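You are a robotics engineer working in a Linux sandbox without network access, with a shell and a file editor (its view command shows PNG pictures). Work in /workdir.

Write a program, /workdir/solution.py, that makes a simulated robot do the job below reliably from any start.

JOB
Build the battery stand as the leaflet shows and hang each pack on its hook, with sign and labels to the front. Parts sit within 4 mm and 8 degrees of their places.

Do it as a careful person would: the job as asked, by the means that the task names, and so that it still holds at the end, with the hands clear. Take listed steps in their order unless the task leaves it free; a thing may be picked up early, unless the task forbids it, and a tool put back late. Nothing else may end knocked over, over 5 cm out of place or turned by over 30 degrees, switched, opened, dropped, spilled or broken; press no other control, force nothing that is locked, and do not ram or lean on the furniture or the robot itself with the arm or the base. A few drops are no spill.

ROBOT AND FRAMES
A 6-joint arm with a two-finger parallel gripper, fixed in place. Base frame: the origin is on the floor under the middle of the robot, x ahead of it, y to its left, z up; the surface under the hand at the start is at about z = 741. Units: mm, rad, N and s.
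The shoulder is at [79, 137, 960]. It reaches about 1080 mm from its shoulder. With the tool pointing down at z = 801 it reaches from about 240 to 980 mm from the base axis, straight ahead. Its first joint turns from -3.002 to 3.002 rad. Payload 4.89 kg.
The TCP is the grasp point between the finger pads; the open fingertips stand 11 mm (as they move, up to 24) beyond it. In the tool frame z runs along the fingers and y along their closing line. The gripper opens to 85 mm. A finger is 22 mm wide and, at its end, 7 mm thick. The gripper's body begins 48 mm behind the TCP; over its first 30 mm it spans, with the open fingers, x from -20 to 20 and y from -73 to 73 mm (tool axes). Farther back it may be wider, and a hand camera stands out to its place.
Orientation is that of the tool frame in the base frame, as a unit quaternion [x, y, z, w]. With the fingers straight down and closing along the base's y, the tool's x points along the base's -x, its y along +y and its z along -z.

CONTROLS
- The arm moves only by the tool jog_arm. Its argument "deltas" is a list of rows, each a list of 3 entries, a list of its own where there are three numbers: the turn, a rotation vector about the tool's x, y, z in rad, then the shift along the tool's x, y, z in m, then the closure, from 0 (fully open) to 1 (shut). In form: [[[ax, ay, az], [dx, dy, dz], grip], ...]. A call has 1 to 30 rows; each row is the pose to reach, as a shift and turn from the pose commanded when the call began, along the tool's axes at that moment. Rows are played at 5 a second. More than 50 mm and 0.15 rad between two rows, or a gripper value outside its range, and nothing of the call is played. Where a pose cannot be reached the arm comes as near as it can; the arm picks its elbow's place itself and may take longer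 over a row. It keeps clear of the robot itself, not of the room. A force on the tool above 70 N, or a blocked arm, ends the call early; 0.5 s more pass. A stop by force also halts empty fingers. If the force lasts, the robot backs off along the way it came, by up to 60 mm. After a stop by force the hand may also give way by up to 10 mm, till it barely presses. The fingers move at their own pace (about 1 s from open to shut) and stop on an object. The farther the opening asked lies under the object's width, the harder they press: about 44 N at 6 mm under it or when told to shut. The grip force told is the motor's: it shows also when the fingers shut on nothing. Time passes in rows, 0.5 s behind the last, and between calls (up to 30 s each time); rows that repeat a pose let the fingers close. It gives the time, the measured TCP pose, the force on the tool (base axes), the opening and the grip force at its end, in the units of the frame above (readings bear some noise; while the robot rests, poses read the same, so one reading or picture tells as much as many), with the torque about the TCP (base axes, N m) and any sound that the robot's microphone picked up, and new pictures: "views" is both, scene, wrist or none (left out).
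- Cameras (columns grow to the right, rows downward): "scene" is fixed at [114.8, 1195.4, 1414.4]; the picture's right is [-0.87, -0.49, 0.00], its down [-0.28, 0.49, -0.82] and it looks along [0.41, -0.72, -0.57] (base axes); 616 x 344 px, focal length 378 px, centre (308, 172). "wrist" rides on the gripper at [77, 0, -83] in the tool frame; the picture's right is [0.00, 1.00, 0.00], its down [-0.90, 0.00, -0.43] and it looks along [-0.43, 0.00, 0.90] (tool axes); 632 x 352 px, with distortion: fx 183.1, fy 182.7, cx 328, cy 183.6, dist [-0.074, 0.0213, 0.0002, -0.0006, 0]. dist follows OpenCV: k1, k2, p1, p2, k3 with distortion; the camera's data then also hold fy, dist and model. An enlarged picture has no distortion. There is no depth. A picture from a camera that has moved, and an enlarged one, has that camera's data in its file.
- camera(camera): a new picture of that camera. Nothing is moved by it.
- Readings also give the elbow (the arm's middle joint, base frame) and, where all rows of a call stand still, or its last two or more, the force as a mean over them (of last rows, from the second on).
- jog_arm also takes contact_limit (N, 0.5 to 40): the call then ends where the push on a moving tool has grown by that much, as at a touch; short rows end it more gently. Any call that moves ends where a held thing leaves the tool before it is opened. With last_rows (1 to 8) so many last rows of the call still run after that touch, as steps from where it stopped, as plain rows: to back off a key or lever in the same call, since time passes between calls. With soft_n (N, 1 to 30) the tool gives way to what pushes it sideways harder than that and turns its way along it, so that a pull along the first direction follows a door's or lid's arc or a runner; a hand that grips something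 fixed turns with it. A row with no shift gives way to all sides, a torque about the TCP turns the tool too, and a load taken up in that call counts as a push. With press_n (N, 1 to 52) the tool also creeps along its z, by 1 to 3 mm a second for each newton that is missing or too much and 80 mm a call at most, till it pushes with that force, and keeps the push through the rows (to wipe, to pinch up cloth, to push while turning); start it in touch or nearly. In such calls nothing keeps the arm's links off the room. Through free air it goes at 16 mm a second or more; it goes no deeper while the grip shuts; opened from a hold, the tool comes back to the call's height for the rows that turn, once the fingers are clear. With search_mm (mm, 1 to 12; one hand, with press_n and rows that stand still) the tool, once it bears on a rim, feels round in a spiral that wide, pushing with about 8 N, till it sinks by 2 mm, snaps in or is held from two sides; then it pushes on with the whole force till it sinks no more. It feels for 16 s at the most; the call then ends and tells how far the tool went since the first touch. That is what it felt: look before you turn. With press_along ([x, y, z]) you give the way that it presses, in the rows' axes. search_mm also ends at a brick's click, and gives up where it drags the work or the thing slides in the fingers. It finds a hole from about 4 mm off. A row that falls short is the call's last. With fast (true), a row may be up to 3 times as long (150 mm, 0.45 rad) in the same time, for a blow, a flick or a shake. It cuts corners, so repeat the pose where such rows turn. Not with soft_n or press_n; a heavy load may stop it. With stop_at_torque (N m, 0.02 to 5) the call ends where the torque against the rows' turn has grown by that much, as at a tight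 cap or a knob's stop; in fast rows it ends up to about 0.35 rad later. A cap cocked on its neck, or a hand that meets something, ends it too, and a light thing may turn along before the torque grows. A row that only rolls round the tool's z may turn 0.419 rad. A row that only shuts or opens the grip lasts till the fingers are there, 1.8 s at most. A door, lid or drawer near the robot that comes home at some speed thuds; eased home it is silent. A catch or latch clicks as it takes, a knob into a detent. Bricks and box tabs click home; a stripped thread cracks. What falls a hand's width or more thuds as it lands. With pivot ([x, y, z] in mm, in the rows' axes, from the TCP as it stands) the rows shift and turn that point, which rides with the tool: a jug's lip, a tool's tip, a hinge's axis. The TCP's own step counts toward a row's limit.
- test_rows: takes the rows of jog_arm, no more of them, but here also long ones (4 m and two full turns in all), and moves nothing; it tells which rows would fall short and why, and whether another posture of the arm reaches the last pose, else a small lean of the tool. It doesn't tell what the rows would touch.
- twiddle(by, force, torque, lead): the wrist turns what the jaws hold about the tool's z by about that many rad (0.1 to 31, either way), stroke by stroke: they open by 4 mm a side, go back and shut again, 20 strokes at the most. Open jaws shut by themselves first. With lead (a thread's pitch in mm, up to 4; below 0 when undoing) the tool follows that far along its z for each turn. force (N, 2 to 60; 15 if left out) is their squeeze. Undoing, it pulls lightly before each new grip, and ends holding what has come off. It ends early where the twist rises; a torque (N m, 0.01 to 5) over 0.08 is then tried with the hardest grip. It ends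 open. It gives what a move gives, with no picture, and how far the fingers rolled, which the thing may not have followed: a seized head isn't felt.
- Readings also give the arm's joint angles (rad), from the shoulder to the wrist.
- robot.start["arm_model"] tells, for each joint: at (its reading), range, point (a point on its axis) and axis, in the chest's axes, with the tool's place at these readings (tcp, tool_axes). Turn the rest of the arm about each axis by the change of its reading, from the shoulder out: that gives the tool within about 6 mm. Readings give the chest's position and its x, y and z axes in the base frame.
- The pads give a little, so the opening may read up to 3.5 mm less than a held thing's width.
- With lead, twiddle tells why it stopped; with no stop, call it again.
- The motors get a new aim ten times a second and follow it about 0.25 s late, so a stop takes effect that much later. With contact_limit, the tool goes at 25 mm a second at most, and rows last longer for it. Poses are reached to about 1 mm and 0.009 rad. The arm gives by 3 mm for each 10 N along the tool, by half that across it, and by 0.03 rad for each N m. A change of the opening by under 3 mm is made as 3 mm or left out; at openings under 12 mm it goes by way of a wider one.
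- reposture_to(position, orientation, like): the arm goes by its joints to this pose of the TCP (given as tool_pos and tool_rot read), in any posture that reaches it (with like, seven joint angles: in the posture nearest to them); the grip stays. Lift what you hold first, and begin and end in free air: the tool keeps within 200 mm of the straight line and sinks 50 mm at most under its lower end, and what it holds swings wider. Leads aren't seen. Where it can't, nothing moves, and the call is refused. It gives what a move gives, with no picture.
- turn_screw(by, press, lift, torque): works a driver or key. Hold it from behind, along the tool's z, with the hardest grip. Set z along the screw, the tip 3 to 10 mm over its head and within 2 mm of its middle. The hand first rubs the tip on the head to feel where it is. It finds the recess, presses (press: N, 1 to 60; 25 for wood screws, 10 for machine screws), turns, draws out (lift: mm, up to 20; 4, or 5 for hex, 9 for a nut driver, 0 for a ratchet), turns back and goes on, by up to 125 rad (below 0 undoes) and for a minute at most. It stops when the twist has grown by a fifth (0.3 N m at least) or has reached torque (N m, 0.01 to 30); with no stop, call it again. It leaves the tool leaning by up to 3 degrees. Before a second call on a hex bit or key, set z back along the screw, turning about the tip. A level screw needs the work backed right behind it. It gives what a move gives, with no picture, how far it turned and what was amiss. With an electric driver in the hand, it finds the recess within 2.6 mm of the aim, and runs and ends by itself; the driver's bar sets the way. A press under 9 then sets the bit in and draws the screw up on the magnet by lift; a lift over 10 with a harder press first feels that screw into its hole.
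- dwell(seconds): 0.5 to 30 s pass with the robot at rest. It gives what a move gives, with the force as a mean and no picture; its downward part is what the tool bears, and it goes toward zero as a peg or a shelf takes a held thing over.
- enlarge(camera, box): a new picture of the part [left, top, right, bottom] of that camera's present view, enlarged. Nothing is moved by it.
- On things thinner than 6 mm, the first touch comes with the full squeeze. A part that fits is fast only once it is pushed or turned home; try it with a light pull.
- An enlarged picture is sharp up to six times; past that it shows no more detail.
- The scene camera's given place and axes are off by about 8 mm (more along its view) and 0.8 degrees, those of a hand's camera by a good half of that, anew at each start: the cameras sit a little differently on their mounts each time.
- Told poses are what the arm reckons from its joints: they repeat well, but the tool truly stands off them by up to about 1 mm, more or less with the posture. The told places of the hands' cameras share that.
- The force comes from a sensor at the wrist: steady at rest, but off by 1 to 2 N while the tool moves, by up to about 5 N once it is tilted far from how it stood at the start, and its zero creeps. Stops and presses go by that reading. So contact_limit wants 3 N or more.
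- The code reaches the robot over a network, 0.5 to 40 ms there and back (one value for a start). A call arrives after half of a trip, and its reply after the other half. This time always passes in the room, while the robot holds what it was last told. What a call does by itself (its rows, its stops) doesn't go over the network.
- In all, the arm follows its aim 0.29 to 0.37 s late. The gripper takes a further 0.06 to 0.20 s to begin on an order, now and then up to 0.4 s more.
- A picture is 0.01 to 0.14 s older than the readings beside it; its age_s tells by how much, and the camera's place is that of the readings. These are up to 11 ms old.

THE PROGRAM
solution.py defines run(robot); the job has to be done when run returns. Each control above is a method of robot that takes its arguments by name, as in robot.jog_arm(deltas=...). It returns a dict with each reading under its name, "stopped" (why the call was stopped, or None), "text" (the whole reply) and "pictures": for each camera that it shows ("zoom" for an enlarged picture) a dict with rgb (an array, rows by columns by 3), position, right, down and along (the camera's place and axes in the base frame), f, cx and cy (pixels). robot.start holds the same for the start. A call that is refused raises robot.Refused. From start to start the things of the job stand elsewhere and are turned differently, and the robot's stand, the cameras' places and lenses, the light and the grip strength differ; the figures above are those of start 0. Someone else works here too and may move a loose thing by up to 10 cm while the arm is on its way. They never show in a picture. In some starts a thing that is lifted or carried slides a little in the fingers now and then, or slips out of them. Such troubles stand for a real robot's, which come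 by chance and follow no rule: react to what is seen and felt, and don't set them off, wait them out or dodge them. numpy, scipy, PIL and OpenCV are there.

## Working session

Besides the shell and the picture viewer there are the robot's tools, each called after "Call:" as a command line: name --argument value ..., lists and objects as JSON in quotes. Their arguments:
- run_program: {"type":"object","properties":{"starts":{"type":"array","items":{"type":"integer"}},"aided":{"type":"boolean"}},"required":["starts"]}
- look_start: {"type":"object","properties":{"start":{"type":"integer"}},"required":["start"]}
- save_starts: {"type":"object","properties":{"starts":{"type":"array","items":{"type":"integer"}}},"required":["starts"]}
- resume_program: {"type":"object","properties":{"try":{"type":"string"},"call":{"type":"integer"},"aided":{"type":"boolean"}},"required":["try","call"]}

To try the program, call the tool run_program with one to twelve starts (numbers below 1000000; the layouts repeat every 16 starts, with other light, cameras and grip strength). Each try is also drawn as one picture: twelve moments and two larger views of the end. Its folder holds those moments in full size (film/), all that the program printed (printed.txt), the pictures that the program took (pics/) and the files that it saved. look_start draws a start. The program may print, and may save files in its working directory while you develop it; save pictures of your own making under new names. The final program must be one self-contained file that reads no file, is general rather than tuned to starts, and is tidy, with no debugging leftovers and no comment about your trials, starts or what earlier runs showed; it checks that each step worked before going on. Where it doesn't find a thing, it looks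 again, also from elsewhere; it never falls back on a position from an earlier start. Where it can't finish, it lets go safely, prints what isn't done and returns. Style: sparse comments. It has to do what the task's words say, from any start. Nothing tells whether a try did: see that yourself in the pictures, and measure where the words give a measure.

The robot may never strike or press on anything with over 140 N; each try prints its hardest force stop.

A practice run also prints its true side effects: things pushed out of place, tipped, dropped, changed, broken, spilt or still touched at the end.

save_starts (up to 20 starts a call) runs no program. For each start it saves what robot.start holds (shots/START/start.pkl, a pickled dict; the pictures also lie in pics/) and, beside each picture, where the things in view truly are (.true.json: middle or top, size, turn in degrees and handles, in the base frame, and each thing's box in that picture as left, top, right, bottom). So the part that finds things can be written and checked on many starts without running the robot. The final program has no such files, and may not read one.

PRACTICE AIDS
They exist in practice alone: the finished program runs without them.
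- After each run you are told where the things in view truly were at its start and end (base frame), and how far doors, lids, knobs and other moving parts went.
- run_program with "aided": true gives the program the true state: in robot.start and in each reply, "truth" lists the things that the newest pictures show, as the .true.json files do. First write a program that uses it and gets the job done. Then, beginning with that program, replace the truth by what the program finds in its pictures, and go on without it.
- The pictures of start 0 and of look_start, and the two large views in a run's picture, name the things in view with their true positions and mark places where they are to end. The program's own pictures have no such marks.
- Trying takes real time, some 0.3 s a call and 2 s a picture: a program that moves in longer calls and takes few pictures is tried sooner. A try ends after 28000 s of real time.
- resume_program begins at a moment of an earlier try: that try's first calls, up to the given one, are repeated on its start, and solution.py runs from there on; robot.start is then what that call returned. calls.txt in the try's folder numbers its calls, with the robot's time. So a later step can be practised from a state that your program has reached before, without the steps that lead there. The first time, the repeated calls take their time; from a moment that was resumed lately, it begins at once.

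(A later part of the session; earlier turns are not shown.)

Call:
run_program --starts '[2000,2001,2002,2003,2004,2005,2006,2007,2008,2009,2010,2011]'

```text
start 2000: the program ran to its end; ended at 825 s after 574 calls; force stops 0; side effects: none; picture: runs/041_start2000/film.png
truly, at the start (base frame, mm): stand foot middle [438.0, 508.0, 764.0], turned 0.0 degrees; forked post middle [547.0, 773.0, 831.0], turned -91.0 degrees; forked post middle [545.0, 679.0, 831.0], turned -91.0 degrees; cross bar middle [431.0, 728.0, 761.0], turned -91.0 degrees; header sign middle [489.0, 727.0, 780.0], turned -91.0 degrees; display hook middle [485.0, 250.0, 774.0], turned -86.0 degrees; battery pack middle [581.0, 183.0, 792.0], turned -86.0 degrees; display hook middle [491.0, 177.0, 774.0], turned -86.0 degrees; battery pack middle [587.0, 110.0, 792.0], turned -86.0 degrees; display hook middle [496.0, 103.0, 774.0], turned -86.0 degrees; battery pack middle [576.0, 257.0, 792.0], turned -86.0 degrees
truly, at the end (base frame, mm): stand foot middle [438.0, 508.0, 764.0], turned 0.0 degrees; forked post middle [344.0, 537.0, 834.0], turned 180.0 degrees; forked post middle [533.0, 536.0, 834.0], turned 180.0 degrees; cross bar middle [439.0, 536.0, 894.0], turned 180.0 degrees; header sign middle [438.0, 535.0, 934.0], turned 0.0 degrees; display hook middle [384.0, 511.0, 895.0], turned 0.0 degrees; battery pack middle [384.0, 506.0, 853.0], turned 0.0 degrees; display hook middle [439.0, 511.0, 895.0], turned 0.0 degrees; battery pack middle [438.0, 507.0, 853.0], turned 0.0 degrees; display hook middle [493.0, 511.0, 895.0], turned 0.0 degrees; battery pack middle [493.0, 507.0, 853.0], turned 0.0 degrees
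The stand is built and the packs hang on their hooks.

start 2001: the program ran to its end; ended at 2124 s after 1418 calls; force stops 0; side effects: none; picture: runs/041_start2001/film.png
truly, at the start (base frame, mm): stand foot middle [496.0, 434.0, 760.0], turned -50.0 degrees; forked post middle [671.0, 748.0, 828.0], turned -101.0 degrees; forked post middle [652.0, 653.0, 828.0], turned -101.0 degrees; cross bar middle [545.0, 723.0, 756.0], turned -101.0 degrees; header sign middle [604.0, 712.0, 776.0], turned -101.0 degrees; display hook middle [540.0, 246.0, 770.0], turned -94.0 degrees; battery pack middle [629.0, 165.0, 788.0], turned -94.0 degrees; display hook middle [535.0, 171.0, 770.0], turned -94.0 degrees; battery pack middle [624.0, 89.0, 788.0], turned -94.0 degrees; display hook middle [530.0, 95.0, 770.0], turned -94.0 degrees; battery pack middle [633.0, 241.0, 788.0], turned -94.0 degrees; frame parts board middle [604.0, 712.0, 753.0], turned -101.0 degrees
truly, at the end (base frame, mm): stand foot middle [496.0, 434.0, 760.0], turned -50.0 degrees; forked post middle [581.0, 377.0, 832.0], turned -140.0 degrees; forked post middle [456.0, 528.0, 832.0], turned -50.0 degrees; cross bar middle [403.0, 36.0, 748.0], turned 87.0 degrees; header sign middle [604.0, 712.0, 776.0], turned -101.0 degrees; display hook middle [540.0, 246.0, 770.0], turned -94.0 degrees; battery pack middle [629.0, 165.0, 788.0], turned -94.0 degrees; display hook middle [535.0, 171.0, 770.0], turned -94.0 degrees; battery pack middle [624.0, 89.0, 788.0], turned -94.0 degrees; display hook middle [530.0, 95.0, 770.0], turned -94.0 degrees; battery pack middle [633.0, 241.0, 788.0], turned -94.0 degrees; hook and battery board middle [575.0, 168.0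, 756.0], turned -94.0 degrees
Trying again: the post slipped out of the fingers.
Trying again: the cross bar won't go into its place.
Trying again: the cross bar won't go into its place.
Trying again: the cross bar won't go into its place.
Trying again: the cross bar won't go into its place.
Trying again: the cross bar won't go into its place.
Trying again: the cross bar won't go into its place.
Trying again: the cross bar won't go into its place.
Trying again: the cross bar won't go into its place.
Trying again: the cross bar won't go into its place.
Trying again: the cross bar won't go into its place.
Trying again: the cross bar won't go into its place.
Trying again: the cross bar won't go into its place.
Trying again: the cross bar won't go into its place.
Trying again: the cross bar won't go into its place.
Stopped: the cross bar could not be fitted. Not done: cross bar, hook, hook, hook, orange pack, green pack, blue pack, sign.

start 2002: the program ran to its end; ended at 931 s after 596 calls; force stops 0; side effects: none; picture: runs/041_start2002/film.png
truly, at the start (base frame, mm): stand foot middle [546.0, 248.0, 756.0], turned 132.0 degrees; forked post middle [690.0, 582.0, 826.0], turned -98.0 degrees; forked post middle [677.0, 484.0, 826.0], turned -98.0 degrees; cross bar middle [588.0, 397.0, 745.0], turned 175.0 degrees; header sign middle [625.0, 541.0, 773.0], turned -98.0 degrees; display hook middle [534.0, 35.0, 767.0], turned -88.0 degrees; battery pack middle [630.0, -39.0, 785.0], turned -88.0 degrees; display hook middle [536.0, -42.0, 767.0], turned -88.0 degrees; battery pack middle [632.0, -116.0, 785.0], turned -88.0 degrees; display hook middle [538.0, -118.0, 767.0], turned -88.0 degrees; battery pack middle [628.0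, 38.0, 785.0], turned -88.0 degrees; frame parts board middle [625.0, 541.0, 749.0], turned -98.0 degrees
truly, at the end (base frame, mm): stand foot middle [546.0, 248.0, 756.0], turned 132.0 degrees; forked post middle [590.0, 156.0, 830.0], turned 132.0 degrees; forked post middle [459.0, 302.0, 830.0], turned -48.0 degrees; cross bar middle [525.0, 229.0, 892.0], turned 132.0 degrees; header sign middle [525.0, 229.0, 933.0], turned 132.0 degrees; display hook middle [582.0, 204.0, 892.0], turned 132.0 degrees; battery pack middle [586.0, 207.0, 849.0], turned 132.0 degrees; display hook middle [544.0, 246.0, 892.0], turned 132.0 degrees; battery pack middle [548.0, 250.0, 848.0], turned 131.0 degrees; display hook middle [506.0, 288.0, 892.0], turned 132.0 degrees; battery pack middle [510.0, 293.0, 848.0], turned 133.0 degrees
The stand is built and the packs hang on their hooks.

start 2003: the program ran to its end; ended at 1310 s after 817 calls; force stops 0; side effects: none; picture: runs/041_start2003/film.png
truly, at the start (base frame, mm): stand foot middle [565.0, 221.0, 754.0], turned 129.0 degrees; forked post middle [432.0, 561.0, 822.0], turned -47.0 degrees; forked post middle [498.0, 490.0, 822.0], turned -47.0 degrees; cross bar middle [379.0, 446.0, 751.0], turned -47.0 degrees; header sign middle [423.0, 486.0, 771.0], turned -47.0 degrees; display hook middle [731.0, 104.0, 765.0], turned -47.0 degrees; battery pack middle [850.0, 112.0, 782.0], turned -47.0 degrees; display hook middle [782.0, 49.0, 765.0], turned -47.0 degrees; battery pack middle [901.0, 57.0, 782.0], turned -47.0 degrees; display hook middle [833.0, -6.0, 765.0], turned -47.0 degrees; battery pack middle [799.0, 167.0, 782.0], turned -47.0 degrees; frame parts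 board middle [423.0, 486.0, 748.0], turned -47.0 degrees; stand leaflet middle [559.0, 668.0, 863.0], turned -49.0 degrees
truly, at the end (base frame, mm): stand foot middle [565.0, 221.0, 754.0], turned 129.0 degrees; forked post middle [604.0, 129.0, 826.0], turned -51.0 degrees; forked post middle [482.0, 277.0, 826.0], turned -51.0 degrees; cross bar middle [544.0, 203.0, 887.0], turned 129.0 degrees; header sign middle [544.0, 204.0, 928.0], turned 129.0 degrees; display hook middle [600.0, 175.0, 887.0], turned 129.0 degrees; battery pack middle [603.0, 177.0, 845.0], turned 130.0 degrees; display hook middle [564.0, 218.0, 887.0], turned 129.0 degrees; battery pack middle [567.0, 221.0, 845.0], turned 129.0 degrees; display hook middle [529.0, 262.0, 887.0], turned 129.0 degrees; battery pack middle [532.0, 264.0, 844.0], turned 130.0 degrees; frame parts board middle [423.0, 486.0, 748.0], turned -47.0 degrees
Trying again: the post slipped out of the fingers.
Trying again: the cross bar slipped out of the fingers.
Trying again: the cross bar slipped out of the fingers.
The stand is built and the packs hang on their hooks.

start 2004: the program ran to its end; ended at 785 s after 565 calls; force stops 0; side effects: none; picture: runs/041_start2004/film.png
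truly, at the start (base frame, mm): stand foot middle [412.0, 454.0, 766.0], turned -58.0 degrees; forked post middle [262.0, 787.0, 836.0], turned -47.0 degrees; forked post middle [330.0, 714.0, 836.0], turned -47.0 degrees; cross bar middle [207.0, 668.0, 762.0], turned -47.0 degrees; header sign middle [252.0, 710.0, 783.0], turned -47.0 degrees; display hook middle [594.0, 304.0, 776.0], turned -44.0 degrees; battery pack middle [716.0, 319.0, 795.0], turned -44.0 degrees; display hook middle [650.0, 250.0, 776.0], turned -44.0 degrees; battery pack middle [772.0, 265.0, 795.0], turned -44.0 degrees; display hook middle [705.0, 196.0, 776.0], turned -44.0 degrees; battery pack middle [660.0, 373.0, 795.0], turned -44.0 degrees; frame parts board middle [252.0, 710.0, 759.0], turned -47.0 degrees
truly, at the end (base frame, mm): stand foot middle [412.0, 454.0, 766.0], turned -58.0 degrees; forked post middle [491.0, 385.0, 840.0], turned -58.0 degrees; forked post middle [384.0, 554.0, 840.0], turned -58.0 degrees; cross bar middle [438.0, 469.0, 903.0], turned -58.0 degrees; header sign middle [437.0, 470.0, 945.0], turned -58.0 degrees; display hook middle [384.0, 504.0, 904.0], turned -58.0 degrees; battery pack middle [380.0, 502.0, 859.0], turned -57.0 degrees; display hook middle [416.0, 454.0, 903.0], turned -58.0 degrees; battery pack middle [411.0, 452.0, 859.0], turned -58.0 degrees; display hook middle [446.0, 406.0, 903.0], turned -58.0 degrees; battery pack middle [442.0, 403.0, 859.0], turned -58.0 degrees; frame parts board middle [252.0, 710.0, 759.0], turned -47.0 degrees
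The stand is built and the packs hang on their hooks.

start 2005: the program ran to its end; ended at 1094 s after 707 calls; force stops 0; side effects: none; picture: runs/041_start2005/film.png
truly, at the start (base frame, mm): stand foot middle [529.0, 340.0, 756.0], turned 80.0 degrees; forked post middle [581.0, 674.0, 823.0], turned -87.0 degrees; forked post middle [587.0, 580.0, 823.0], turned -87.0 degrees; cross bar middle [469.0, 620.0, 753.0], turned -87.0 degrees; header sign middle [528.0, 624.0, 772.0], turned -87.0 degrees; display hook middle [500.0, 131.0, 766.0], turned -89.0 degrees; battery pack middle [593.0, 60.0, 783.0], turned -89.0 degrees; display hook middle [502.0, 58.0, 766.0], turned -89.0 degrees; battery pack middle [595.0, -14.0, 783.0], turned -89.0 degrees; display hook middle [504.0, -16.0, 766.0], turned -89.0 degrees; battery pack middle [591.0, 133.0, 783.0], turned -89.0 degrees; hook and battery board middle [541.0, 59.0, 752.0], turned -89.0 degrees
truly, at the end (base frame, mm): stand foot middle [529.0, 340.0, 756.0], turned 80.0 degrees; forked post middle [486.0, 252.0, 827.0], turned -100.0 degrees; forked post middle [518.0, 438.0, 827.0], turned -100.0 degrees; cross bar middle [503.0, 344.0, 886.0], turned -100.0 degrees; header sign middle [504.0, 344.0, 926.0], turned 80.0 degrees; display hook middle [518.0, 286.0, 886.0], turned 80.0 degrees; battery pack middle [522.0, 286.0, 844.0], turned 81.0 degrees; display hook middle [527.0, 340.0, 886.0], turned 80.0 degrees; battery pack middle [531.0, 339.0, 844.0], turned 80.0 degrees; display hook middle [536.0, 394.0, 886.0], turned 80.0 degrees; battery pack middle [541.0, 393.0, 844.0], turned 81.0 degrees; hook and battery board middle [541.0, 58.0, 752.0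], turned -88.0 degrees
Trying again: the green pack slipped out of the fingers.
The stand is built and the packs hang on their hooks.

start 2006: the program ran to its end; ended at 820 s after 562 calls; force stops 0; side effects: none; picture: runs/041_start2006/film.png
truly, at the start (base frame, mm): stand foot middle [663.0, 211.0, 766.0], turned 23.0 degrees; forked post middle [792.0, 540.0, 835.0], turned -86.0 degrees; forked post middle [798.0, 443.0, 835.0], turned -86.0 degrees; cross bar middle [677.0, 484.0, 763.0], turned -86.0 degrees; header sign middle [737.0, 488.0, 783.0], turned -86.0 degrees; display hook middle [669.0, 6.0, 776.0], turned -94.0 degrees; battery pack middle [757.0, -76.0, 794.0], turned -94.0 degrees; display hook middle [664.0, -70.0, 776.0], turned -94.0 degrees; battery pack middle [752.0, -152.0, 794.0], turned -94.0 degrees; display hook middle [658.0, -145.0, 776.0], turned -94.0 degrees; battery pack middle [762.0, 0.0, 794.0], turned -94.0 degrees; hook and battery board middle [704.0, -72.0, 762.0], turned -94.0 degrees
truly, at the end (base frame, mm): stand foot middle [663.0, 211.0, 766.0], turned 23.0 degrees; forked post middle [562.0, 200.0, 839.0], turned -157.0 degrees; forked post middle [742.0, 275.0, 839.0], turned -157.0 degrees; cross bar middle [652.0, 237.0, 900.0], turned -157.0 degrees; header sign middle [652.0, 237.0, 941.0], turned 23.0 degrees; display hook middle [610.0, 192.0, 901.0], turned 23.0 degrees; battery pack middle [612.0, 187.0, 857.0], turned 23.0 degrees; display hook middle [662.0, 213.0, 901.0], turned 23.0 degrees; battery pack middle [663.0, 209.0, 857.0], turned 23.0 degrees; display hook middle [714.0, 235.0, 901.0], turned 23.0 degrees; battery pack middle [716.0, 231.0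, 857.0], turned 23.0 degrees
The stand is built and the packs hang on their hooks.

start 2007: the program ran to its end; ended at 809 s after 569 calls; force stops 0; side effects: none; picture: runs/041_start2007/film.png
truly, at the start (base frame, mm): stand foot middle [603.0, 443.0, 754.0], turned 20.0 degrees; forked post middle [669.0, 737.0, 819.0], turned -87.0 degrees; forked post middle [674.0, 645.0, 819.0], turned -87.0 degrees; cross bar middle [559.0, 685.0, 750.0], turned -87.0 degrees; header sign middle [616.0, 688.0, 769.0], turned -87.0 degrees; display hook middle [586.0, 200.0, 764.0], turned -88.0 degrees; battery pack middle [678.0, 132.0, 781.0], turned -88.0 degrees; display hook middle [589.0, 128.0, 764.0], turned -88.0 degrees; battery pack middle [681.0, 59.0, 781.0], turned -88.0 degrees; display hook middle [592.0, 56.0, 764.0], turned -88.0 degrees; battery pack middle [675.0, 204.0, 781.0], turned -88.0 degrees; frame parts board middle [616.0, 688.0, 747.0], turned -87.0 degrees
truly, at the end (base frame, mm): stand foot middle [603.0, 443.0, 754.0], turned 20.0 degrees; forked post middle [506.0, 437.0, 823.0], turned -160.0 degrees; forked post middle [681.0, 500.0, 823.0], turned -160.0 degrees; cross bar middle [594.0, 467.0, 881.0], turned -160.0 degrees; header sign middle [594.0, 466.0, 921.0], turned 20.0 degrees; display hook middle [551.0, 426.0, 882.0], turned 20.0 degrees; battery pack middle [553.0, 422.0, 840.0], turned 20.0 degrees; display hook middle [602.0, 444.0, 882.0], turned 20.0 degrees; battery pack middle [604.0, 440.0, 840.0], turned 20.0 degrees; display hook middle [652.0, 462.0, 882.0], turned 20.0 degrees; battery pack middle [654.0, 459.0, 840.0], turned 20.0 degrees; hook and battery board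 middle [627.0, 130.0, 750.0], turned -88.0 degrees
The stand is built and the packs hang on their hooks.

start 2008: the program ran to its end; ended at 796 s after 566 calls; force stops 0; side effects: none; picture: runs/041_start2008/film.png
truly, at the start (base frame, mm): stand foot middle [216.0, 609.0, 766.0], turned 51.0 degrees; forked post middle [61.0, 920.0, 832.0], turned -48.0 degrees; forked post middle [122.0, 850.0, 832.0], turned -48.0 degrees; cross bar middle [7.0, 810.0, 763.0], turned -48.0 degrees; header sign middle [50.0, 848.0, 782.0], turned -48.0 degrees; display hook middle [333.0, 478.0, 776.0], turned -53.0 degrees; battery pack middle [448.0, 473.0, 793.0], turned -53.0 degrees; display hook middle [376.0, 420.0, 776.0], turned -53.0 degrees; battery pack middle [491.0, 415.0, 793.0], turned -53.0 degrees; display hook middle [420.0, 362.0, 776.0], turned -53.0 degrees; battery pack middle [405.0, 531.0, 793.0], turned -53.0 degrees; hook and battery board middle [407.0, 443.0, 762.0], turned -53.0 degrees
truly, at the end (base frame, mm): stand foot middle [216.0, 609.0, 766.0], turned 51.0 degrees; forked post middle [136.0, 554.0, 835.0], turned -129.0 degrees; forked post middle [253.0, 698.0, 835.0], turned -129.0 degrees; cross bar middle [195.0, 625.0, 894.0], turned -129.0 degrees; header sign middle [196.0, 625.0, 933.0], turned 51.0 degrees; display hook middle [180.0, 567.0, 894.0], turned 51.0 degrees; battery pack middle [182.0, 566.0, 853.0], turned 51.0 degrees; display hook middle [214.0, 610.0, 894.0], turned 51.0 degrees; battery pack middle [216.0, 607.0, 853.0], turned 50.0 degrees; display hook middle [247.0, 651.0, 894.0], turned 51.0 degrees; battery pack middle [250.0, 650.0, 853.0], turned 51.0 degrees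; hook and battery board middle [407.0, 443.0, 762.0], turned -53.0 degrees
The stand is built and the packs hang on their hooks.

start 2009: the program ran to its end; ended at 751 s after 551 calls; force stops 0; side effects: none; picture: runs/041_start2009/film.png
truly, at the start (base frame, mm): stand foot middle [470.0, -357.0, 770.0], turned -122.0 degrees; forked post middle [788.0, -197.0, 836.0], turned -134.0 degrees; forked post middle [723.0, -264.0, 836.0], turned -134.0 degrees; cross bar middle [673.0, -152.0, 767.0], turned -134.0 degrees; header sign middle [715.0, -192.0, 786.0], turned -134.0 degrees; display hook middle [341.0, -505.0, 780.0], turned -136.0 degrees; battery pack middle [351.0, -620.0, 797.0], turned -136.0 degrees; display hook middle [288.0, -556.0, 780.0], turned -136.0 degrees; battery pack middle [299.0, -671.0, 797.0], turned -136.0 degrees; display hook middle [236.0, -607.0, 780.0], turned -136.0 degrees; battery pack middle [403.0, -569.0, 797.0], turned -136.0 degrees; hook and battery board middle [315.0, -584.0, 766.0], turned -136.0 degrees
truly, at the end (base frame, mm): stand foot middle [470.0, -357.0, 770.0], turned -122.0 degrees; forked post middle [444.0, -451.0, 840.0], turned -122.0 degrees; forked post middle [543.0, -292.0, 840.0], turned -122.0 degrees; cross bar middle [493.0, -371.0, 898.0], turned -122.0 degrees; header sign middle [493.0, -371.0, 938.0], turned -122.0 degrees; display hook middle [501.0, -312.0, 899.0], turned -122.0 degrees; battery pack middle [497.0, -309.0, 858.0], turned -122.0 degrees; display hook middle [472.0, -358.0, 899.0], turned -122.0 degrees; battery pack middle [469.0, -355.0, 858.0], turned -122.0 degrees; display hook middle [444.0, -404.0, 899.0], turned -122.0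 degrees; battery pack middle [440.0, -401.0, 857.0], turned -122.0 degrees; frame parts board middle [715.0, -192.0, 763.0], turned -134.0 degrees
The stand is built and the packs hang on their hooks.

start 2010: the program ran to its end; ended at 767 s after 555 calls; force stops 0; side effects: none; picture: runs/041_start2010/film.png
truly, at the start (base frame, mm): stand foot middle [483.0, 360.0, 773.0], turned -41.0 degrees; forked post middle [542.0, 703.0, 840.0], turned -94.0 degrees; forked post middle [536.0, 608.0, 840.0], turned -94.0 degrees; cross bar middle [423.0, 663.0, 769.0], turned -94.0 degrees; header sign middle [482.0, 660.0, 789.0], turned -94.0 degrees; display hook middle [489.0, 167.0, 783.0], turned -92.0 degrees; battery pack middle [579.0, 90.0, 800.0], turned -92.0 degrees; display hook middle [487.0, 93.0, 783.0], turned -92.0 degrees; battery pack middle [577.0, 16.0, 800.0], turned -92.0 degrees; display hook middle [485.0, 18.0, 783.0], turned -92.0 degrees; battery pack middle [581.0, 165.0, 800.0], turned -92.0 degrees; hook and battery board middle [527.0, 92.0, 769.0], turned -92.0 degrees
truly, at the end (base frame, mm): stand foot middle [483.0, 360.0, 773.0], turned -41.0 degrees; forked post middle [574.0, 319.0, 844.0], turned 139.0 degrees; forked post middle [430.0, 444.0, 844.0], turned -41.0 degrees; cross bar middle [502.0, 381.0, 904.0], turned 139.0 degrees; header sign middle [501.0, 381.0, 944.0], turned -41.0 degrees; display hook middle [443.0, 399.0, 905.0], turned -41.0 degrees; battery pack middle [440.0, 395.0, 862.0], turned -41.0 degrees; display hook middle [485.0, 363.0, 905.0], turned -41.0 degrees; battery pack middle [481.0, 359.0, 862.0], turned -41.0 degrees; display hook middle [527.0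, 326.0, 904.0], turned -41.0 degrees; battery pack middle [524.0, 322.0, 862.0], turned -41.0 degrees; hook and battery board middle [527.0, 92.0, 769.0], turned -92.0 degrees
The stand is built and the packs hang on their hooks.

start 2011: the program ran to its end; ended at 1007 s after 687 calls; force stops 0; side effects: none; picture: runs/041_start2011/film.png
truly, at the start (base frame, mm): stand foot middle [582.0, 237.0, 760.0], turned 33.0 degrees; forked post middle [765.0, 566.0, 826.0], turned -96.0 degrees; forked post middle [755.0, 473.0, 826.0], turned -96.0 degrees; cross bar middle [631.0, 513.0, 757.0], turned 85.0 degrees; header sign middle [704.0, 525.0, 776.0], turned -96.0 degrees; display hook middle [619.0, 52.0, 770.0], turned -101.0 degrees; battery pack middle [693.0, -37.0, 787.0], turned -101.0 degrees; display hook middle [605.0, -19.0, 770.0], turned -101.0 degrees; battery pack middle [678.0, -108.0, 787.0], turned -101.0 degrees; display hook middle [591.0, -91.0, 770.0], turned -101.0 degrees; battery pack middle [707.0, 34.0, 787.0], turned -101.0 degrees; hook and battery board middle [642.0, -27.0, 757.0], turned -101.0 degrees
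truly, at the end (base frame, mm): stand foot middle [582.0, 237.0, 760.0], turned 33.0 degrees; forked post middle [489.0, 209.0, 830.0], turned -147.0 degrees; forked post middle [645.0, 311.0, 830.0], turned -147.0 degrees; cross bar middle [567.0, 260.0, 888.0], turned 33.0 degrees; header sign middle [567.0, 259.0, 928.0], turned 33.0 degrees; display hook middle [536.0, 210.0, 889.0], turned 33.0 degrees; battery pack middle [538.0, 207.0, 848.0], turned 33.0 degrees; display hook middle [580.0, 239.0, 889.0], turned 33.0 degrees; battery pack middle [582.0, 236.0, 848.0], turned 33.0 degrees; display hook middle [625.0, 268.0, 889.0], turned 33.0 degrees; battery pack middle [626.0, 266.0, 848.0], turned 33.0 degrees; hook and battery board middle [641.0, -27.0, 757.0], turned -101.0 degrees
Trying again: the cross bar slipped out of the fingers.
The stand is built and the packs hang on their hooks.
```

```bash
cd /workdir; ls runs/041_start2001/pics | wc -l; ls runs/041_start2001/pics | head -6; sed -n '1,215p' runs/041_start2001/calls.txt | awk '{printf "%s:%s ",$1,substr($4,1,1)}'; echo; cat runs/041_start2001/pics/$(ls runs/041_start2001/pics | grep json | sed -n 30p); cat dev/mont.py dev/tile.py
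```

```text
892
000_scene.json
000_scene.png
000_wrist.json
000_wrist.png
003_zoom.json
003_zoom.png
1:t 2:j 3:e 4:e 5:e 6:t 7:j 8:e 9:t 10:j 11:e 12:e 13:t 14:j 15:e 16:e 17:t 18:j 19:e 20:e 21:t 22:j 23:e 24:t 25:j 26:e 27:t 28:j 29:e 30:e 31:e 32:e 33:e 34:t 35:j 36:e 37:t 38:j 39:e 40:t 41:j 42:e 43:t 44:j 45:e 46:j 47:t 48:j 49:e 50:j 51:j 52:j 53:j 54:j 55:j 56:j 57:j 58:t 59:j 60:j 61:j 62:t 63:j 64:e 65:t 66:j 67:e 68:t 69:j 70:e 71:t 72:j 73:e 74:t 75:j 76:e 77:j 78:t 79:j 80:e 81:j 82:j 83:j 84:j 85:j 86:j 87:j 88:j 89:j 90:t 91:j 92:j 93:e 94:e 95:e 96:j 97:j 98:j 99:j 100:j 101:j 102:j 103:t 104:j 105:e 106:e 107:t 108:j 109:e 110:e 111:t 112:j 113:e 114:t 115:j 116:e 117:t 118:j 119:e 120:t 121:j 122:e 123:j 124:t 125:j 126:e 127:j 128:j 129:j 130:j 131:j 132:j 133:t 134:j 135:e 136:e 137:e 138:j 139:j 140:j 141:j 142:j 143:j 144:j 145:t 146:j 147:e 148:e 149:t 150:j 151:e 152:e 153:t 154:j 155:e 156:e 157:t 158:j 159:e 160:e 161:t 162:j 163:e 164:t 165:j 166:e 167:j 168:t 169:j 170:e 171:j 172:j 173:j 174:j 175:j 176:j 177:j 178:j 179:j 180:t 181:j 182:e 183:e 184:e 185:j 186:j 187:j 188:j 189:j 190:j 191:e 192:e 193:j 194:j 195:j 196:j 197:j 198:e 199:e 200:j 201:j 202:j 203:j 204:j 205:j 206:e 207:e 208:j 209:j 210:j 211:e 212:e 213:j 214:j 215:j 
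{"position": [548.5, 361.0, 934.4], "right": [0.8122, 0.5833, -0.0114], "down": [0.5464, -0.7675, -0.3352], "along": [-0.2042, 0.266, -0.9421], "f": 320.9, "cx": 316.7, "cy": 171.1, "age_s": 0.098}import pickle, json, numpy as np, cv2
from PIL import Image
ims=[]
for s in range(16):
    d=pickle.load(open(f'shots/{s}/start.pkl','rb'))
    im=d['pictures']['scene']['rgb'].copy()
    print(s, d['tool_pos'], d['tool_rot'], d['pictures']['scene']['position'], im.shape, d['pictures']['scene']['f'], d['pictures']['wrist']['f'],d['pictures']['wrist']['rgb'].shape, d['chest position'])
    im=cv2.resize(im,(616,344))
    cv2.putText(im,str(s),(5,25),0,1,(255,255,0),2)
    ims.append(im)
    t=json.load(open(f'shots/{s}/pics/000_scene.true.json'))
    for th in t['things']:
        if th['name'] in('stand foot','cross bar','hook and battery board') or th['name'] not in ('forked post','header sign','display hook','battery pack'): print('    ',th['name'],th['centre'],th['size'],th['yaw'],th['foot_top_z'])
    print('   n',len(t['things']))
for k in range(2):
    Image.fromarray(np.vstack([np.hstack(ims[k*8+i*2:k*8+i*2+2]) for i in range(4)])).save(f'tmp/m{k}.png')
import sys, numpy as np
from PIL import Image, ImageDraw
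out=sys.argv[1]; cols=int(sys.argv[2]); sc=float(sys.argv[3]); fs=sys.argv[4:]
ims=[Image.open(f).convert('RGB') for f in fs]
w=max(i.size[0] for i in ims); h=max(i.size[1] for i in ims)
w2,h2=int(w*sc),int(h*sc)
rows=(len(ims)+cols-1)//cols
M=Image.new('RGB',(w2*cols,h2*rows))
for k,(i,f) in enumerate(zip(ims,fs)):
    i=i.resize((int(i.size[0]*sc),int(i.size[1]*sc)),Image.LANCZOS)
    ImageDraw.Draw(i).text((3,3),'/'.join(f.split('/')[1::2])[:-4],fill=(255,255,0))
    M.paste(i,(k%cols*w2,k//cols*h2))
M.save(out)
```

View /workdir/runs/041_start2001/film.png

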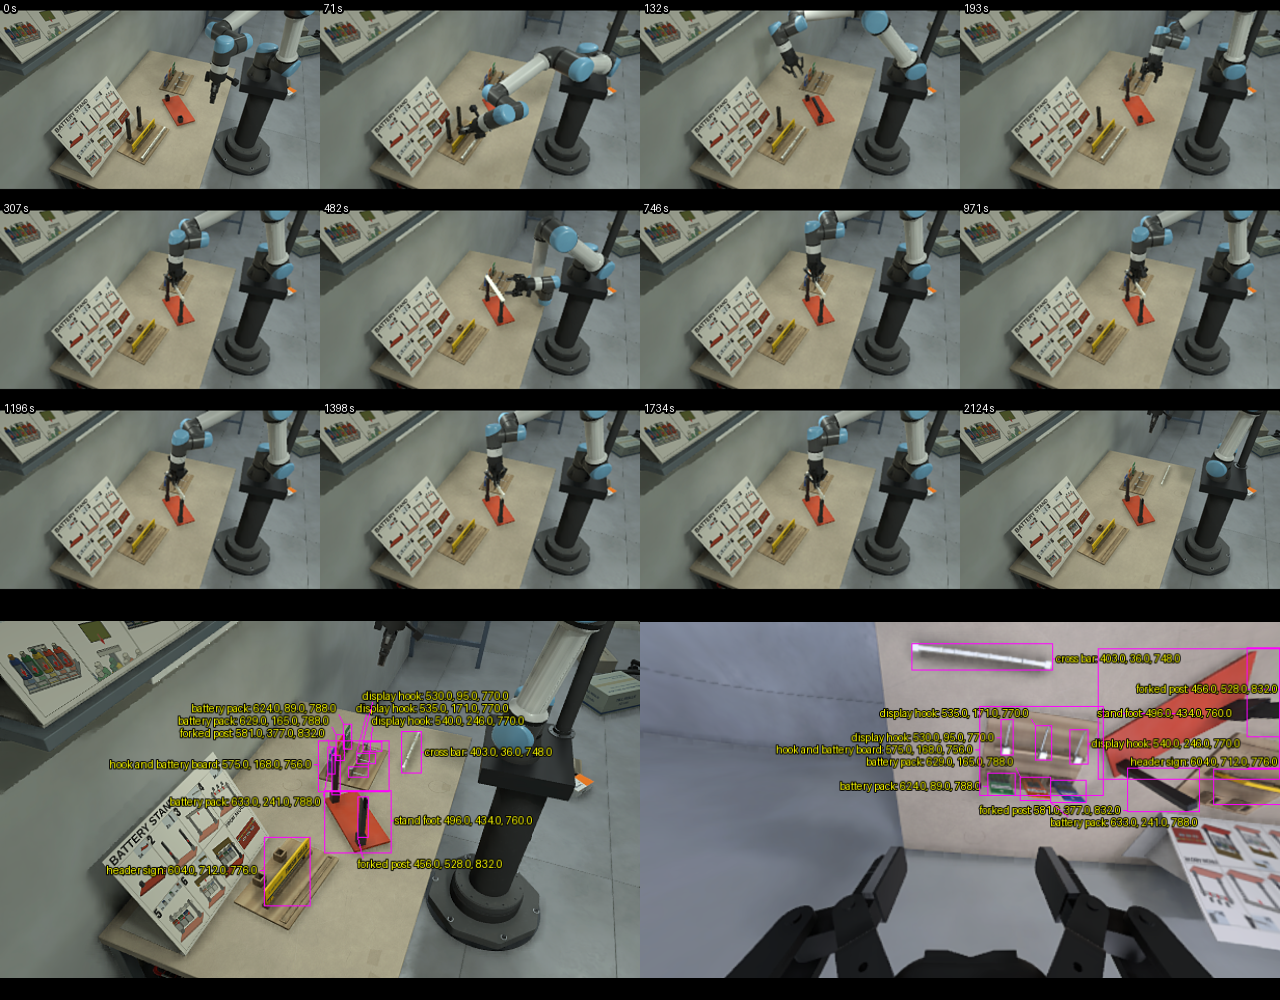

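```bash
cd /workdir && P=runs/041_start2001/pics; python dev/tile.py tmp/a.png 3 0.8 $P/064_zoom.png $P/067_zoom.png $P/070_zoom.png $P/073_zoom.png $P/076_zoom.png $P/094_zoom.png $P/106_zoom.png $P/110_zoom.png $P/095_zoom.png $P/148_zoom.png $P/152_zoom.png $P/182_zoom.png
```

```text
Traceback (most recent call last):
  File "/workdir/dev/tile.py", line 4, in <module>
    ims=[Image.open(f).convert('RGB') for f in fs]
         ~~~~~~~~~~^^^
FileNotFoundError: [Errno 2] No such file or directory: 'runs/041_start2001/pics/064_zoom.png'
```

View /workdir/tmp/a.png

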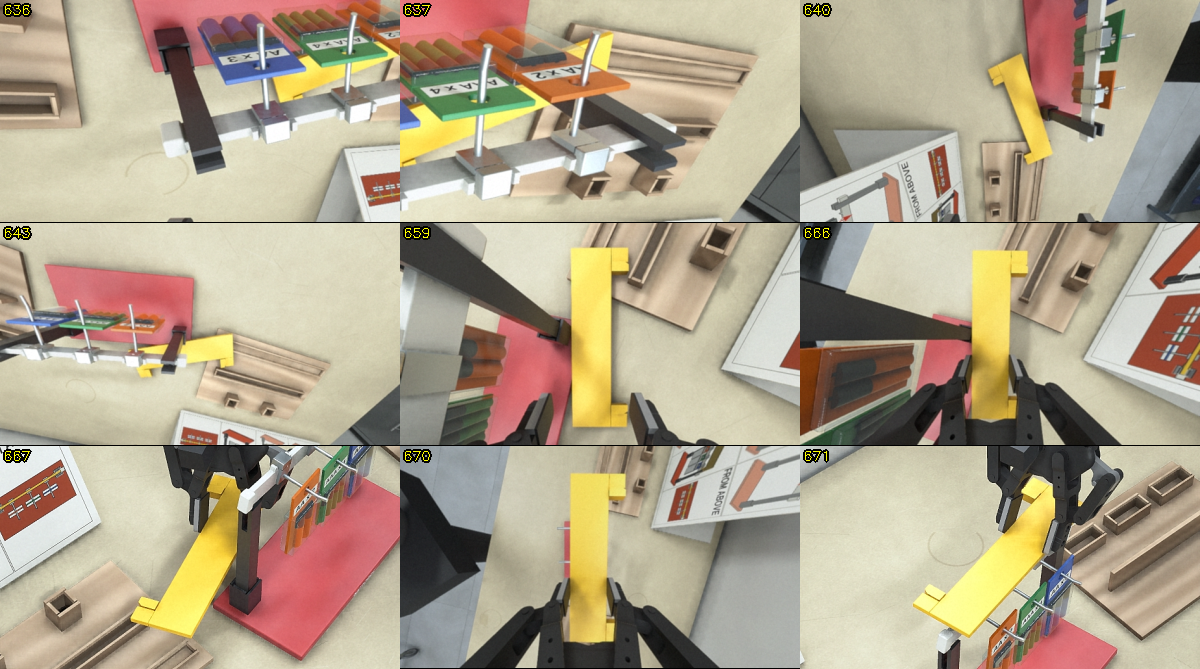

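```bash
cd /workdir && ls runs/041_start2001/pics | grep png | sort -n | head -70 | sed 's/_zoom.png//' | tr '\n' ' '; echo; awk '$4=="enlarge"{printf "%s ",$1}' runs/041_start2001/calls.txt | cut -c1-250
```

```text
000_scene.png 000_wrist.png 003 004 005 009 012 013 017 018 021 022 027 030 034 035 036 037 038 042 045 049 052 058 077 081 084 088 091 096 112 113 114 125 126 130 131 134 138 141 144 149 159 160 161 173 174 177 178 181 182 185 186 190 193 197 211 212 213 220 221 228 229 236 237 242 243 252 253 256 
3 4 5 8 11 12 15 16 19 20 23 26 29 30 31 32 33 36 39 42 45 49 64 67 70 73 76 80 93 94 95 105 106 109 110 113 116 119 122 126 135 136 137 147 148 151 152 155 156 159 160 163 166 170 182 183 184 191 192 198 199 206 207 211 212 221 222 224 225 228 229 2
```

```bash
cd /workdir && P=runs/041_start2001/pics; python dev/tile.py tmp/a.png 3 0.8 $(for n in 077 081 084 088 091 113 126 131 114 181 185 211; do echo $P/${n}_zoom.png; done)
```

```text
(no output)
```

View /workdir/tmp/a.png

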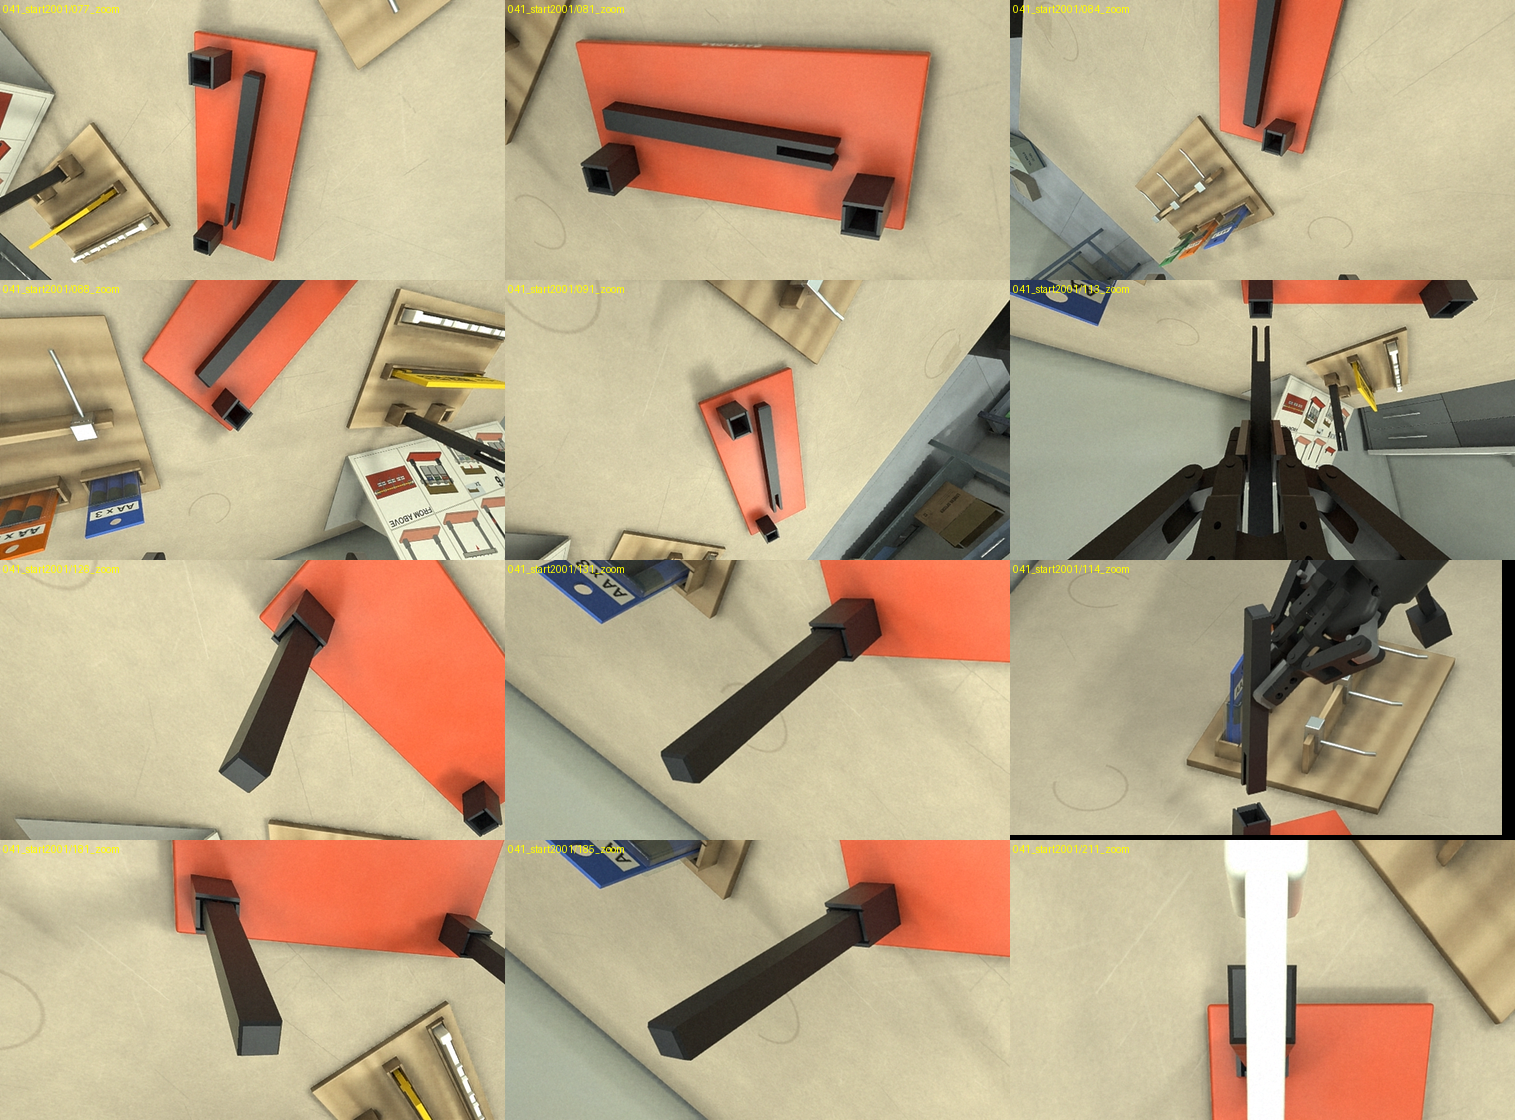

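```bash
cd /workdir && cat dev/lib.py; cat dev/t_exam2.py | head -50; for d in runs/*; do [ -f $d/data.pkl ] && [ -d $d/pics ] && echo ${d#runs/}; done | cut -c1-3 | uniq -c | tr '\n' ';'; nproc
```

```text
import glob, pickle, sys, time, os
from PIL import Image
for _f in sorted(glob.glob('/workdir/src/*.py')): exec(compile(open(_f).read(),_f,'exec'))
np.set_printoptions(precision=2,suppress=True,linewidth=170)
def draw(shot,parts,others=(),k=1,crop=None):
    im=cv2.resize((255*(shot.rgb.clip(0,255)/255)**.75).astype(np.uint8),None,fx=k,fy=k,interpolation=cv2.INTER_CUBIC)
    for part in parts:
        e=Edges(part,shot,part.solids+(others or Solids())+shot.cover)
        if not e.count: continue
        e.measure(4); pl,m=e.nearest(np.zeros(e.count),1.)
        for p,w in zip(e.pixels,m):
            cv2.circle(im,tuple(np.rint(((p+.5)*k-.5)*16).astype(int)),12,(0,255,0) if w>.4 else (255,0,255),-1,cv2.LINE_AA,4)
    return im
def tile(ims,cols,name='tmp/a.png',sc=1):
    h=max(i.shape[0] for i in ims); w=max(i.shape[1] for i in ims); rows=(len(ims)+cols-1)//cols
    M=np.zeros((h*rows,w*cols,3),np.uint8)
    for k,i in enumerate(ims): M[k//cols*h:k//cols*h+i.shape[0],k%cols*w:k%cols*w+i.shape[1]]=i
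    if sc!=1: M=cv2.resize(M,None,fx=sc,fy=sc,interpolation=cv2.INTER_AREA)
    Image.fromarray(M).save('/workdir/'+name)
def show(T): return f'{T[:3,3]} {turn_of(T)/DEG}'
def merit(sights,others,width):
    tot=0;n=0
    for part,shot in sights:
        e=Edges(part,shot,part.solids+(others or Solids())+shot.cover)
        if e.count:
            e.measure(int(3*width+1)); tot+=e.nearest(np.zeros(e.count),width)[1]@e.weight; n+=e.weight.sum()
    return tot/max(n,1)
def tune(make,P,sets,refit,plan=((3,2.),(1.5,1.5),(.6,1.),(.4,1.))):
    def put(Q):
        sh=make(**Q)
        for sights,_ in sets:
            for part,_ in sights: part.shape=sh
    for span,width in plan:
        for k in P:
            xs=P[k]+np.linspace(-span,span,9); ys=[]
            for x in xs:
                put({**P,k:x}); ys.append(np.mean([merit(s,o,width) for s,o in sets]))
            P[k]=round(float(xs[np.argmax(ndimage.gaussian_filter1d(ys,.7,mode='nearest'))]),2)
        put(P); r=refit()
    print(P,r)
    return P
def grid(im,u0,u1,v0,v1,k,st=5):
    im=np.ascontiguousarray(im); o=im.copy()
    for u in range(int(np.ceil(u0/st))*st,int(u1),st):
        x=int((u-u0)*k); cv2.line(o,(x,0),(x,9999),(255,0,0) if u%(2*st) else (0,0,255),1)
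        if u%(2*st)==0: cv2.putText(im,str(u),(x+2,12),0,.4,(0,0,0),1)
    for v in range(int(np.ceil(v0/st))*st,int(v1),st):
        y=int((v1-v)*k); cv2.line(o,(0,y),(9999,y),(255,0,0) if v%(2*st) else (0,0,255),1)
        if v%(2*st)==0: cv2.putText(im,str(v),(2,y-2),0,.4,(0,0,0),1)
    return cv2.addWeighted(im,.7,o,.3,0)
def ortho(shot,O,U,V,u0,u1,v0,v1,k,st=5):
    u,v=np.meshgrid(np.arange(u0,u1,1/k),np.arange(v1,v0,-1/k))
    im=shot.sample(shot.project(O+u[...,None]*U+v[...,None]*V)).astype(np.uint8)
    return grid(im,u0,u1,v0,v1,k,st)
SH={'table':TABLE,'pedestal':PEDESTAL,'foot':FOOT,'sign':SIGN,'cross bar':BAR,'bar':BAR,'post':POST,'hook':HOOK,'fb':FRAME_BOARD,'hb':HOOK_BOARD,'leaflet':LEAFLET,'wall':WALL,**{c+' pack':PACKS[c] for c in PACKS}}
NAMES={'post':'forked post','cross bar':'cross bar','sign':'header sign','hook':'display hook','foot':'stand foot','fb':'frame parts board','hb':'hook and battery board',**{c+' pack':'battery pack' for c in PACKS}}
def load_old(f):
    L=pickle.load(open(f,'rb'))
    for r in L:
        m=Mount(); m.T=r['mount']; r['shot']=Shot(r['pic'],m,Solids(*r['cover']),r['most']); ps=[]
        for n,k,T,sc,lost in r['parts']:
            p=Part(n,PACKS[k] if k else SH[n],T,sc); p.lost=lost; p.key=k; ps.append(p)
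        r['parts']=ps
    return L
SETS=[f for f in sorted(glob.glob('/workdir/runs/01[12]_*/data.pkl')) if os.path.getsize(f)>1e5]
class Run:
    def __init__(s,d):
        s.d=d=d if d.startswith('/') else '/workdir/runs/'+d; s.name=d.split('/')[-1].replace('_start','/')
        s.log,s.events=pickle.load(open(d+'/data.pkl','rb')); s.files=sorted(glob.glob(d+'/pics/*_zoom.png'),key=lambda f:int(f.split('/')[-1].split('_')[0]))
    def rgb(s,n):
        r=s.log[n]
        return cv2.imdecode(r['jpg'],1) if 'jpg' in r else np.array(Image.open(s.files[n]).convert('RGB'))
    def shot(s,n,mounts):
        r=s.log[n]; x=Shot({**r['pic'],'rgb':s.rgb(n)},mounts[r['camera']],Solids(*r['cover']),r['most']); x.truth=r['truth']; x.n=n; return x
    def state(s,e):
        B=Builder.__new__(Builder); B.parts=[]
        for n,T,sc,lost in e['parts']:
            p=Part(n,SH[n],T,sc); p.lost=lost; B.parts.append(p)
            if n=='leaflet' and s.name<'015':
                t=[t for r in s.log for t in r['truth'] if 'leaf' in t['name']][0]; p.T=upright(np.r_[t['centre'][:2],t['foot_top_z'][0]],t['yaw']*DEG)
        B.chain=Chain(pickle.load(open('/workdir/shots/%d/start.pkl'%(int(s.name.split('/')[1])%16),'rb'))); B.failed_grips=[]; B.robot=type('R',(),dict(test_rows=lambda **k:dict(text=''))); B.table=B.parts[0]; B.closure=0; B.wall=next((p for p in B.parts if p.name=='wall'),None); B.mounts={}
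        for k,T in e['mounts'].items(): B.mounts[k]=Mount(); B.mounts[k].T=T
        r=s.log[min(e['first'],len(s.log)-1)]; B.tool=e.get('tool',r['tool']); B.width=e.get('width',r['width']); B.aim=B.tool
        for p,b in zip(B.parts,e.get('bases',[])): p.base=None if b is None else B.parts[b]
        B.held=None if e['held'] is None else B.parts[e['held']]
        if B.held: B.hold=inv(B.tool)@B.held.T
        B.shot=lambda n:s.shot(n,B.mounts); it=itertools.count(e['first'])
        B.look=lambda *a,**k:B.shot(next(it)); B.view=B.go=lambda *a,**k:None; B.tour=lambda p,az,*a,**k:az
        return B
    def kind(s,*k): return [e for e in s.events if e['kind'] in k]
def runs(pat): return [Run(os.path.dirname(f)) for p in pat.split(',') for f in sorted(glob.glob(f'/workdir/runs/{p}*/data.pkl'.replace('/*/','/')))]
def true_of(p,shots):
    ts=[t for x in shots for t in x.truth if t['name']==NAMES[p.name]]
    return min(ts,key=lambda t:norm(p.centre-t['centre'])) if ts else None
def label(im,t):
    im=np.ascontiguousarray(im); cv2.putText(im,t,(3,14),0,.45,(0,0,0),3); cv2.putText(im,t,(3,14),0,.45,(255,255,0),1); return im
def fitto(im,w,h):
    k=min(w/im.shape[1],h/im.shape[0]); return cv2.resize(im,None,fx=k,fy=k,interpolation=cv2.INTER_AREA if k<1 else cv2.INTER_CUBIC)
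def gaps(B,T,load,skip=()):
    q=B.chain.joints(T,-.1)
    if q is None: return None
    return q,[(p.name,round(float(g),1)) for p in B.parts if p is not B.held and p not in skip and (g:=load.moved(T).gap(p.solids))<10],[(p.name,round(float(g),1)) for p in B.parts if p is not B.held and (g:=B.chain.links(q).gap(p.solids))<20]
def steps_of(B): return leaflet(next(p for p in B.parts if p.name=='foot'),B.parts)
__name__='x'; exec(open('/workdir/dev/t_col.py').read())
LV=dict(orange=1.2,yellow=2.7,green=.9,blue=1,black=-28.3,white=12.7,steel=-3.2)
L=pickle.load(open('tmp/ex1.pkl','rb'))+pickle.load(open('tmp/ex2.pkl','rb')); Rs={}; key=None
for r in L:
    R=Rs.get(r['d']) or Rs.setdefault(r['d'],Run(r['d']))
    if key!=(r['d'],r['k']): key=(r['d'],r['k']); e=R.events[r['k']]; B=R.state(e); shots=[B.look() for _ in range(3)]; sc=B.parts[e['index']].scale
    g=Part(r['name'],SH[r['name']],r['T'],sc); paint=g.shape.paints[0]
    c=cols(g,shots,B.screens(g)); r['col']=(tint(c,paint)>LV[paint]).mean() if len(c) else 0
    r['gap']=g.solids.gap(B.things(B.table)); r['touch']=g.solids.gap(B.things())
    r['vis']=np.mean([Edges(g,s,g.solids+B.screens(g)+s.cover).count/len(g.shape.points) for s in shots])
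    r['min']=min(merit([(g,s)],B.screens(g),1.) for s in shots)
    r['mark']=markings(g,shots,B.screens(g))
for n in sorted({r['name'] for r in L}):
    print(n)
    f=lambda r:'   %s %3d err %3.0f score %.2f min %.2f merit %.2f col %.2f gap %5.1f touch %5.1f vis %.2f'%(r['run'],r['k'],r['err'],r['score'],r['min'],r['merit'],r['col'],r['gap'],r['touch'],r['vis'])
    best={}
    for r in sorted([r for r in L if r['name']==n and r['wanted'] and r['err']<4],key=lambda r:r['score']): best[r['run'],r['k']]=r
    for r in best.values(): print('+',f(r))
    best={}
    for r in sorted([r for r in L if r['name']==n and r['err']>25 and r['gap']>-3 and r['col']>.3 and r['touch']<6],key=lambda r:r['score']): best[r['run'],r['k']]=r
    for r in sorted(best.values(),key=lambda r:-r['score'])[:5]: print('-',f(r))
      4 007;      1 008;      1 011;      7 012;      2 013;     11 014;     12 017;     12 020;     12 021;     12 023;     11 024;     12 025;     12 026;     12 027;     12 031;      8 037;2
```

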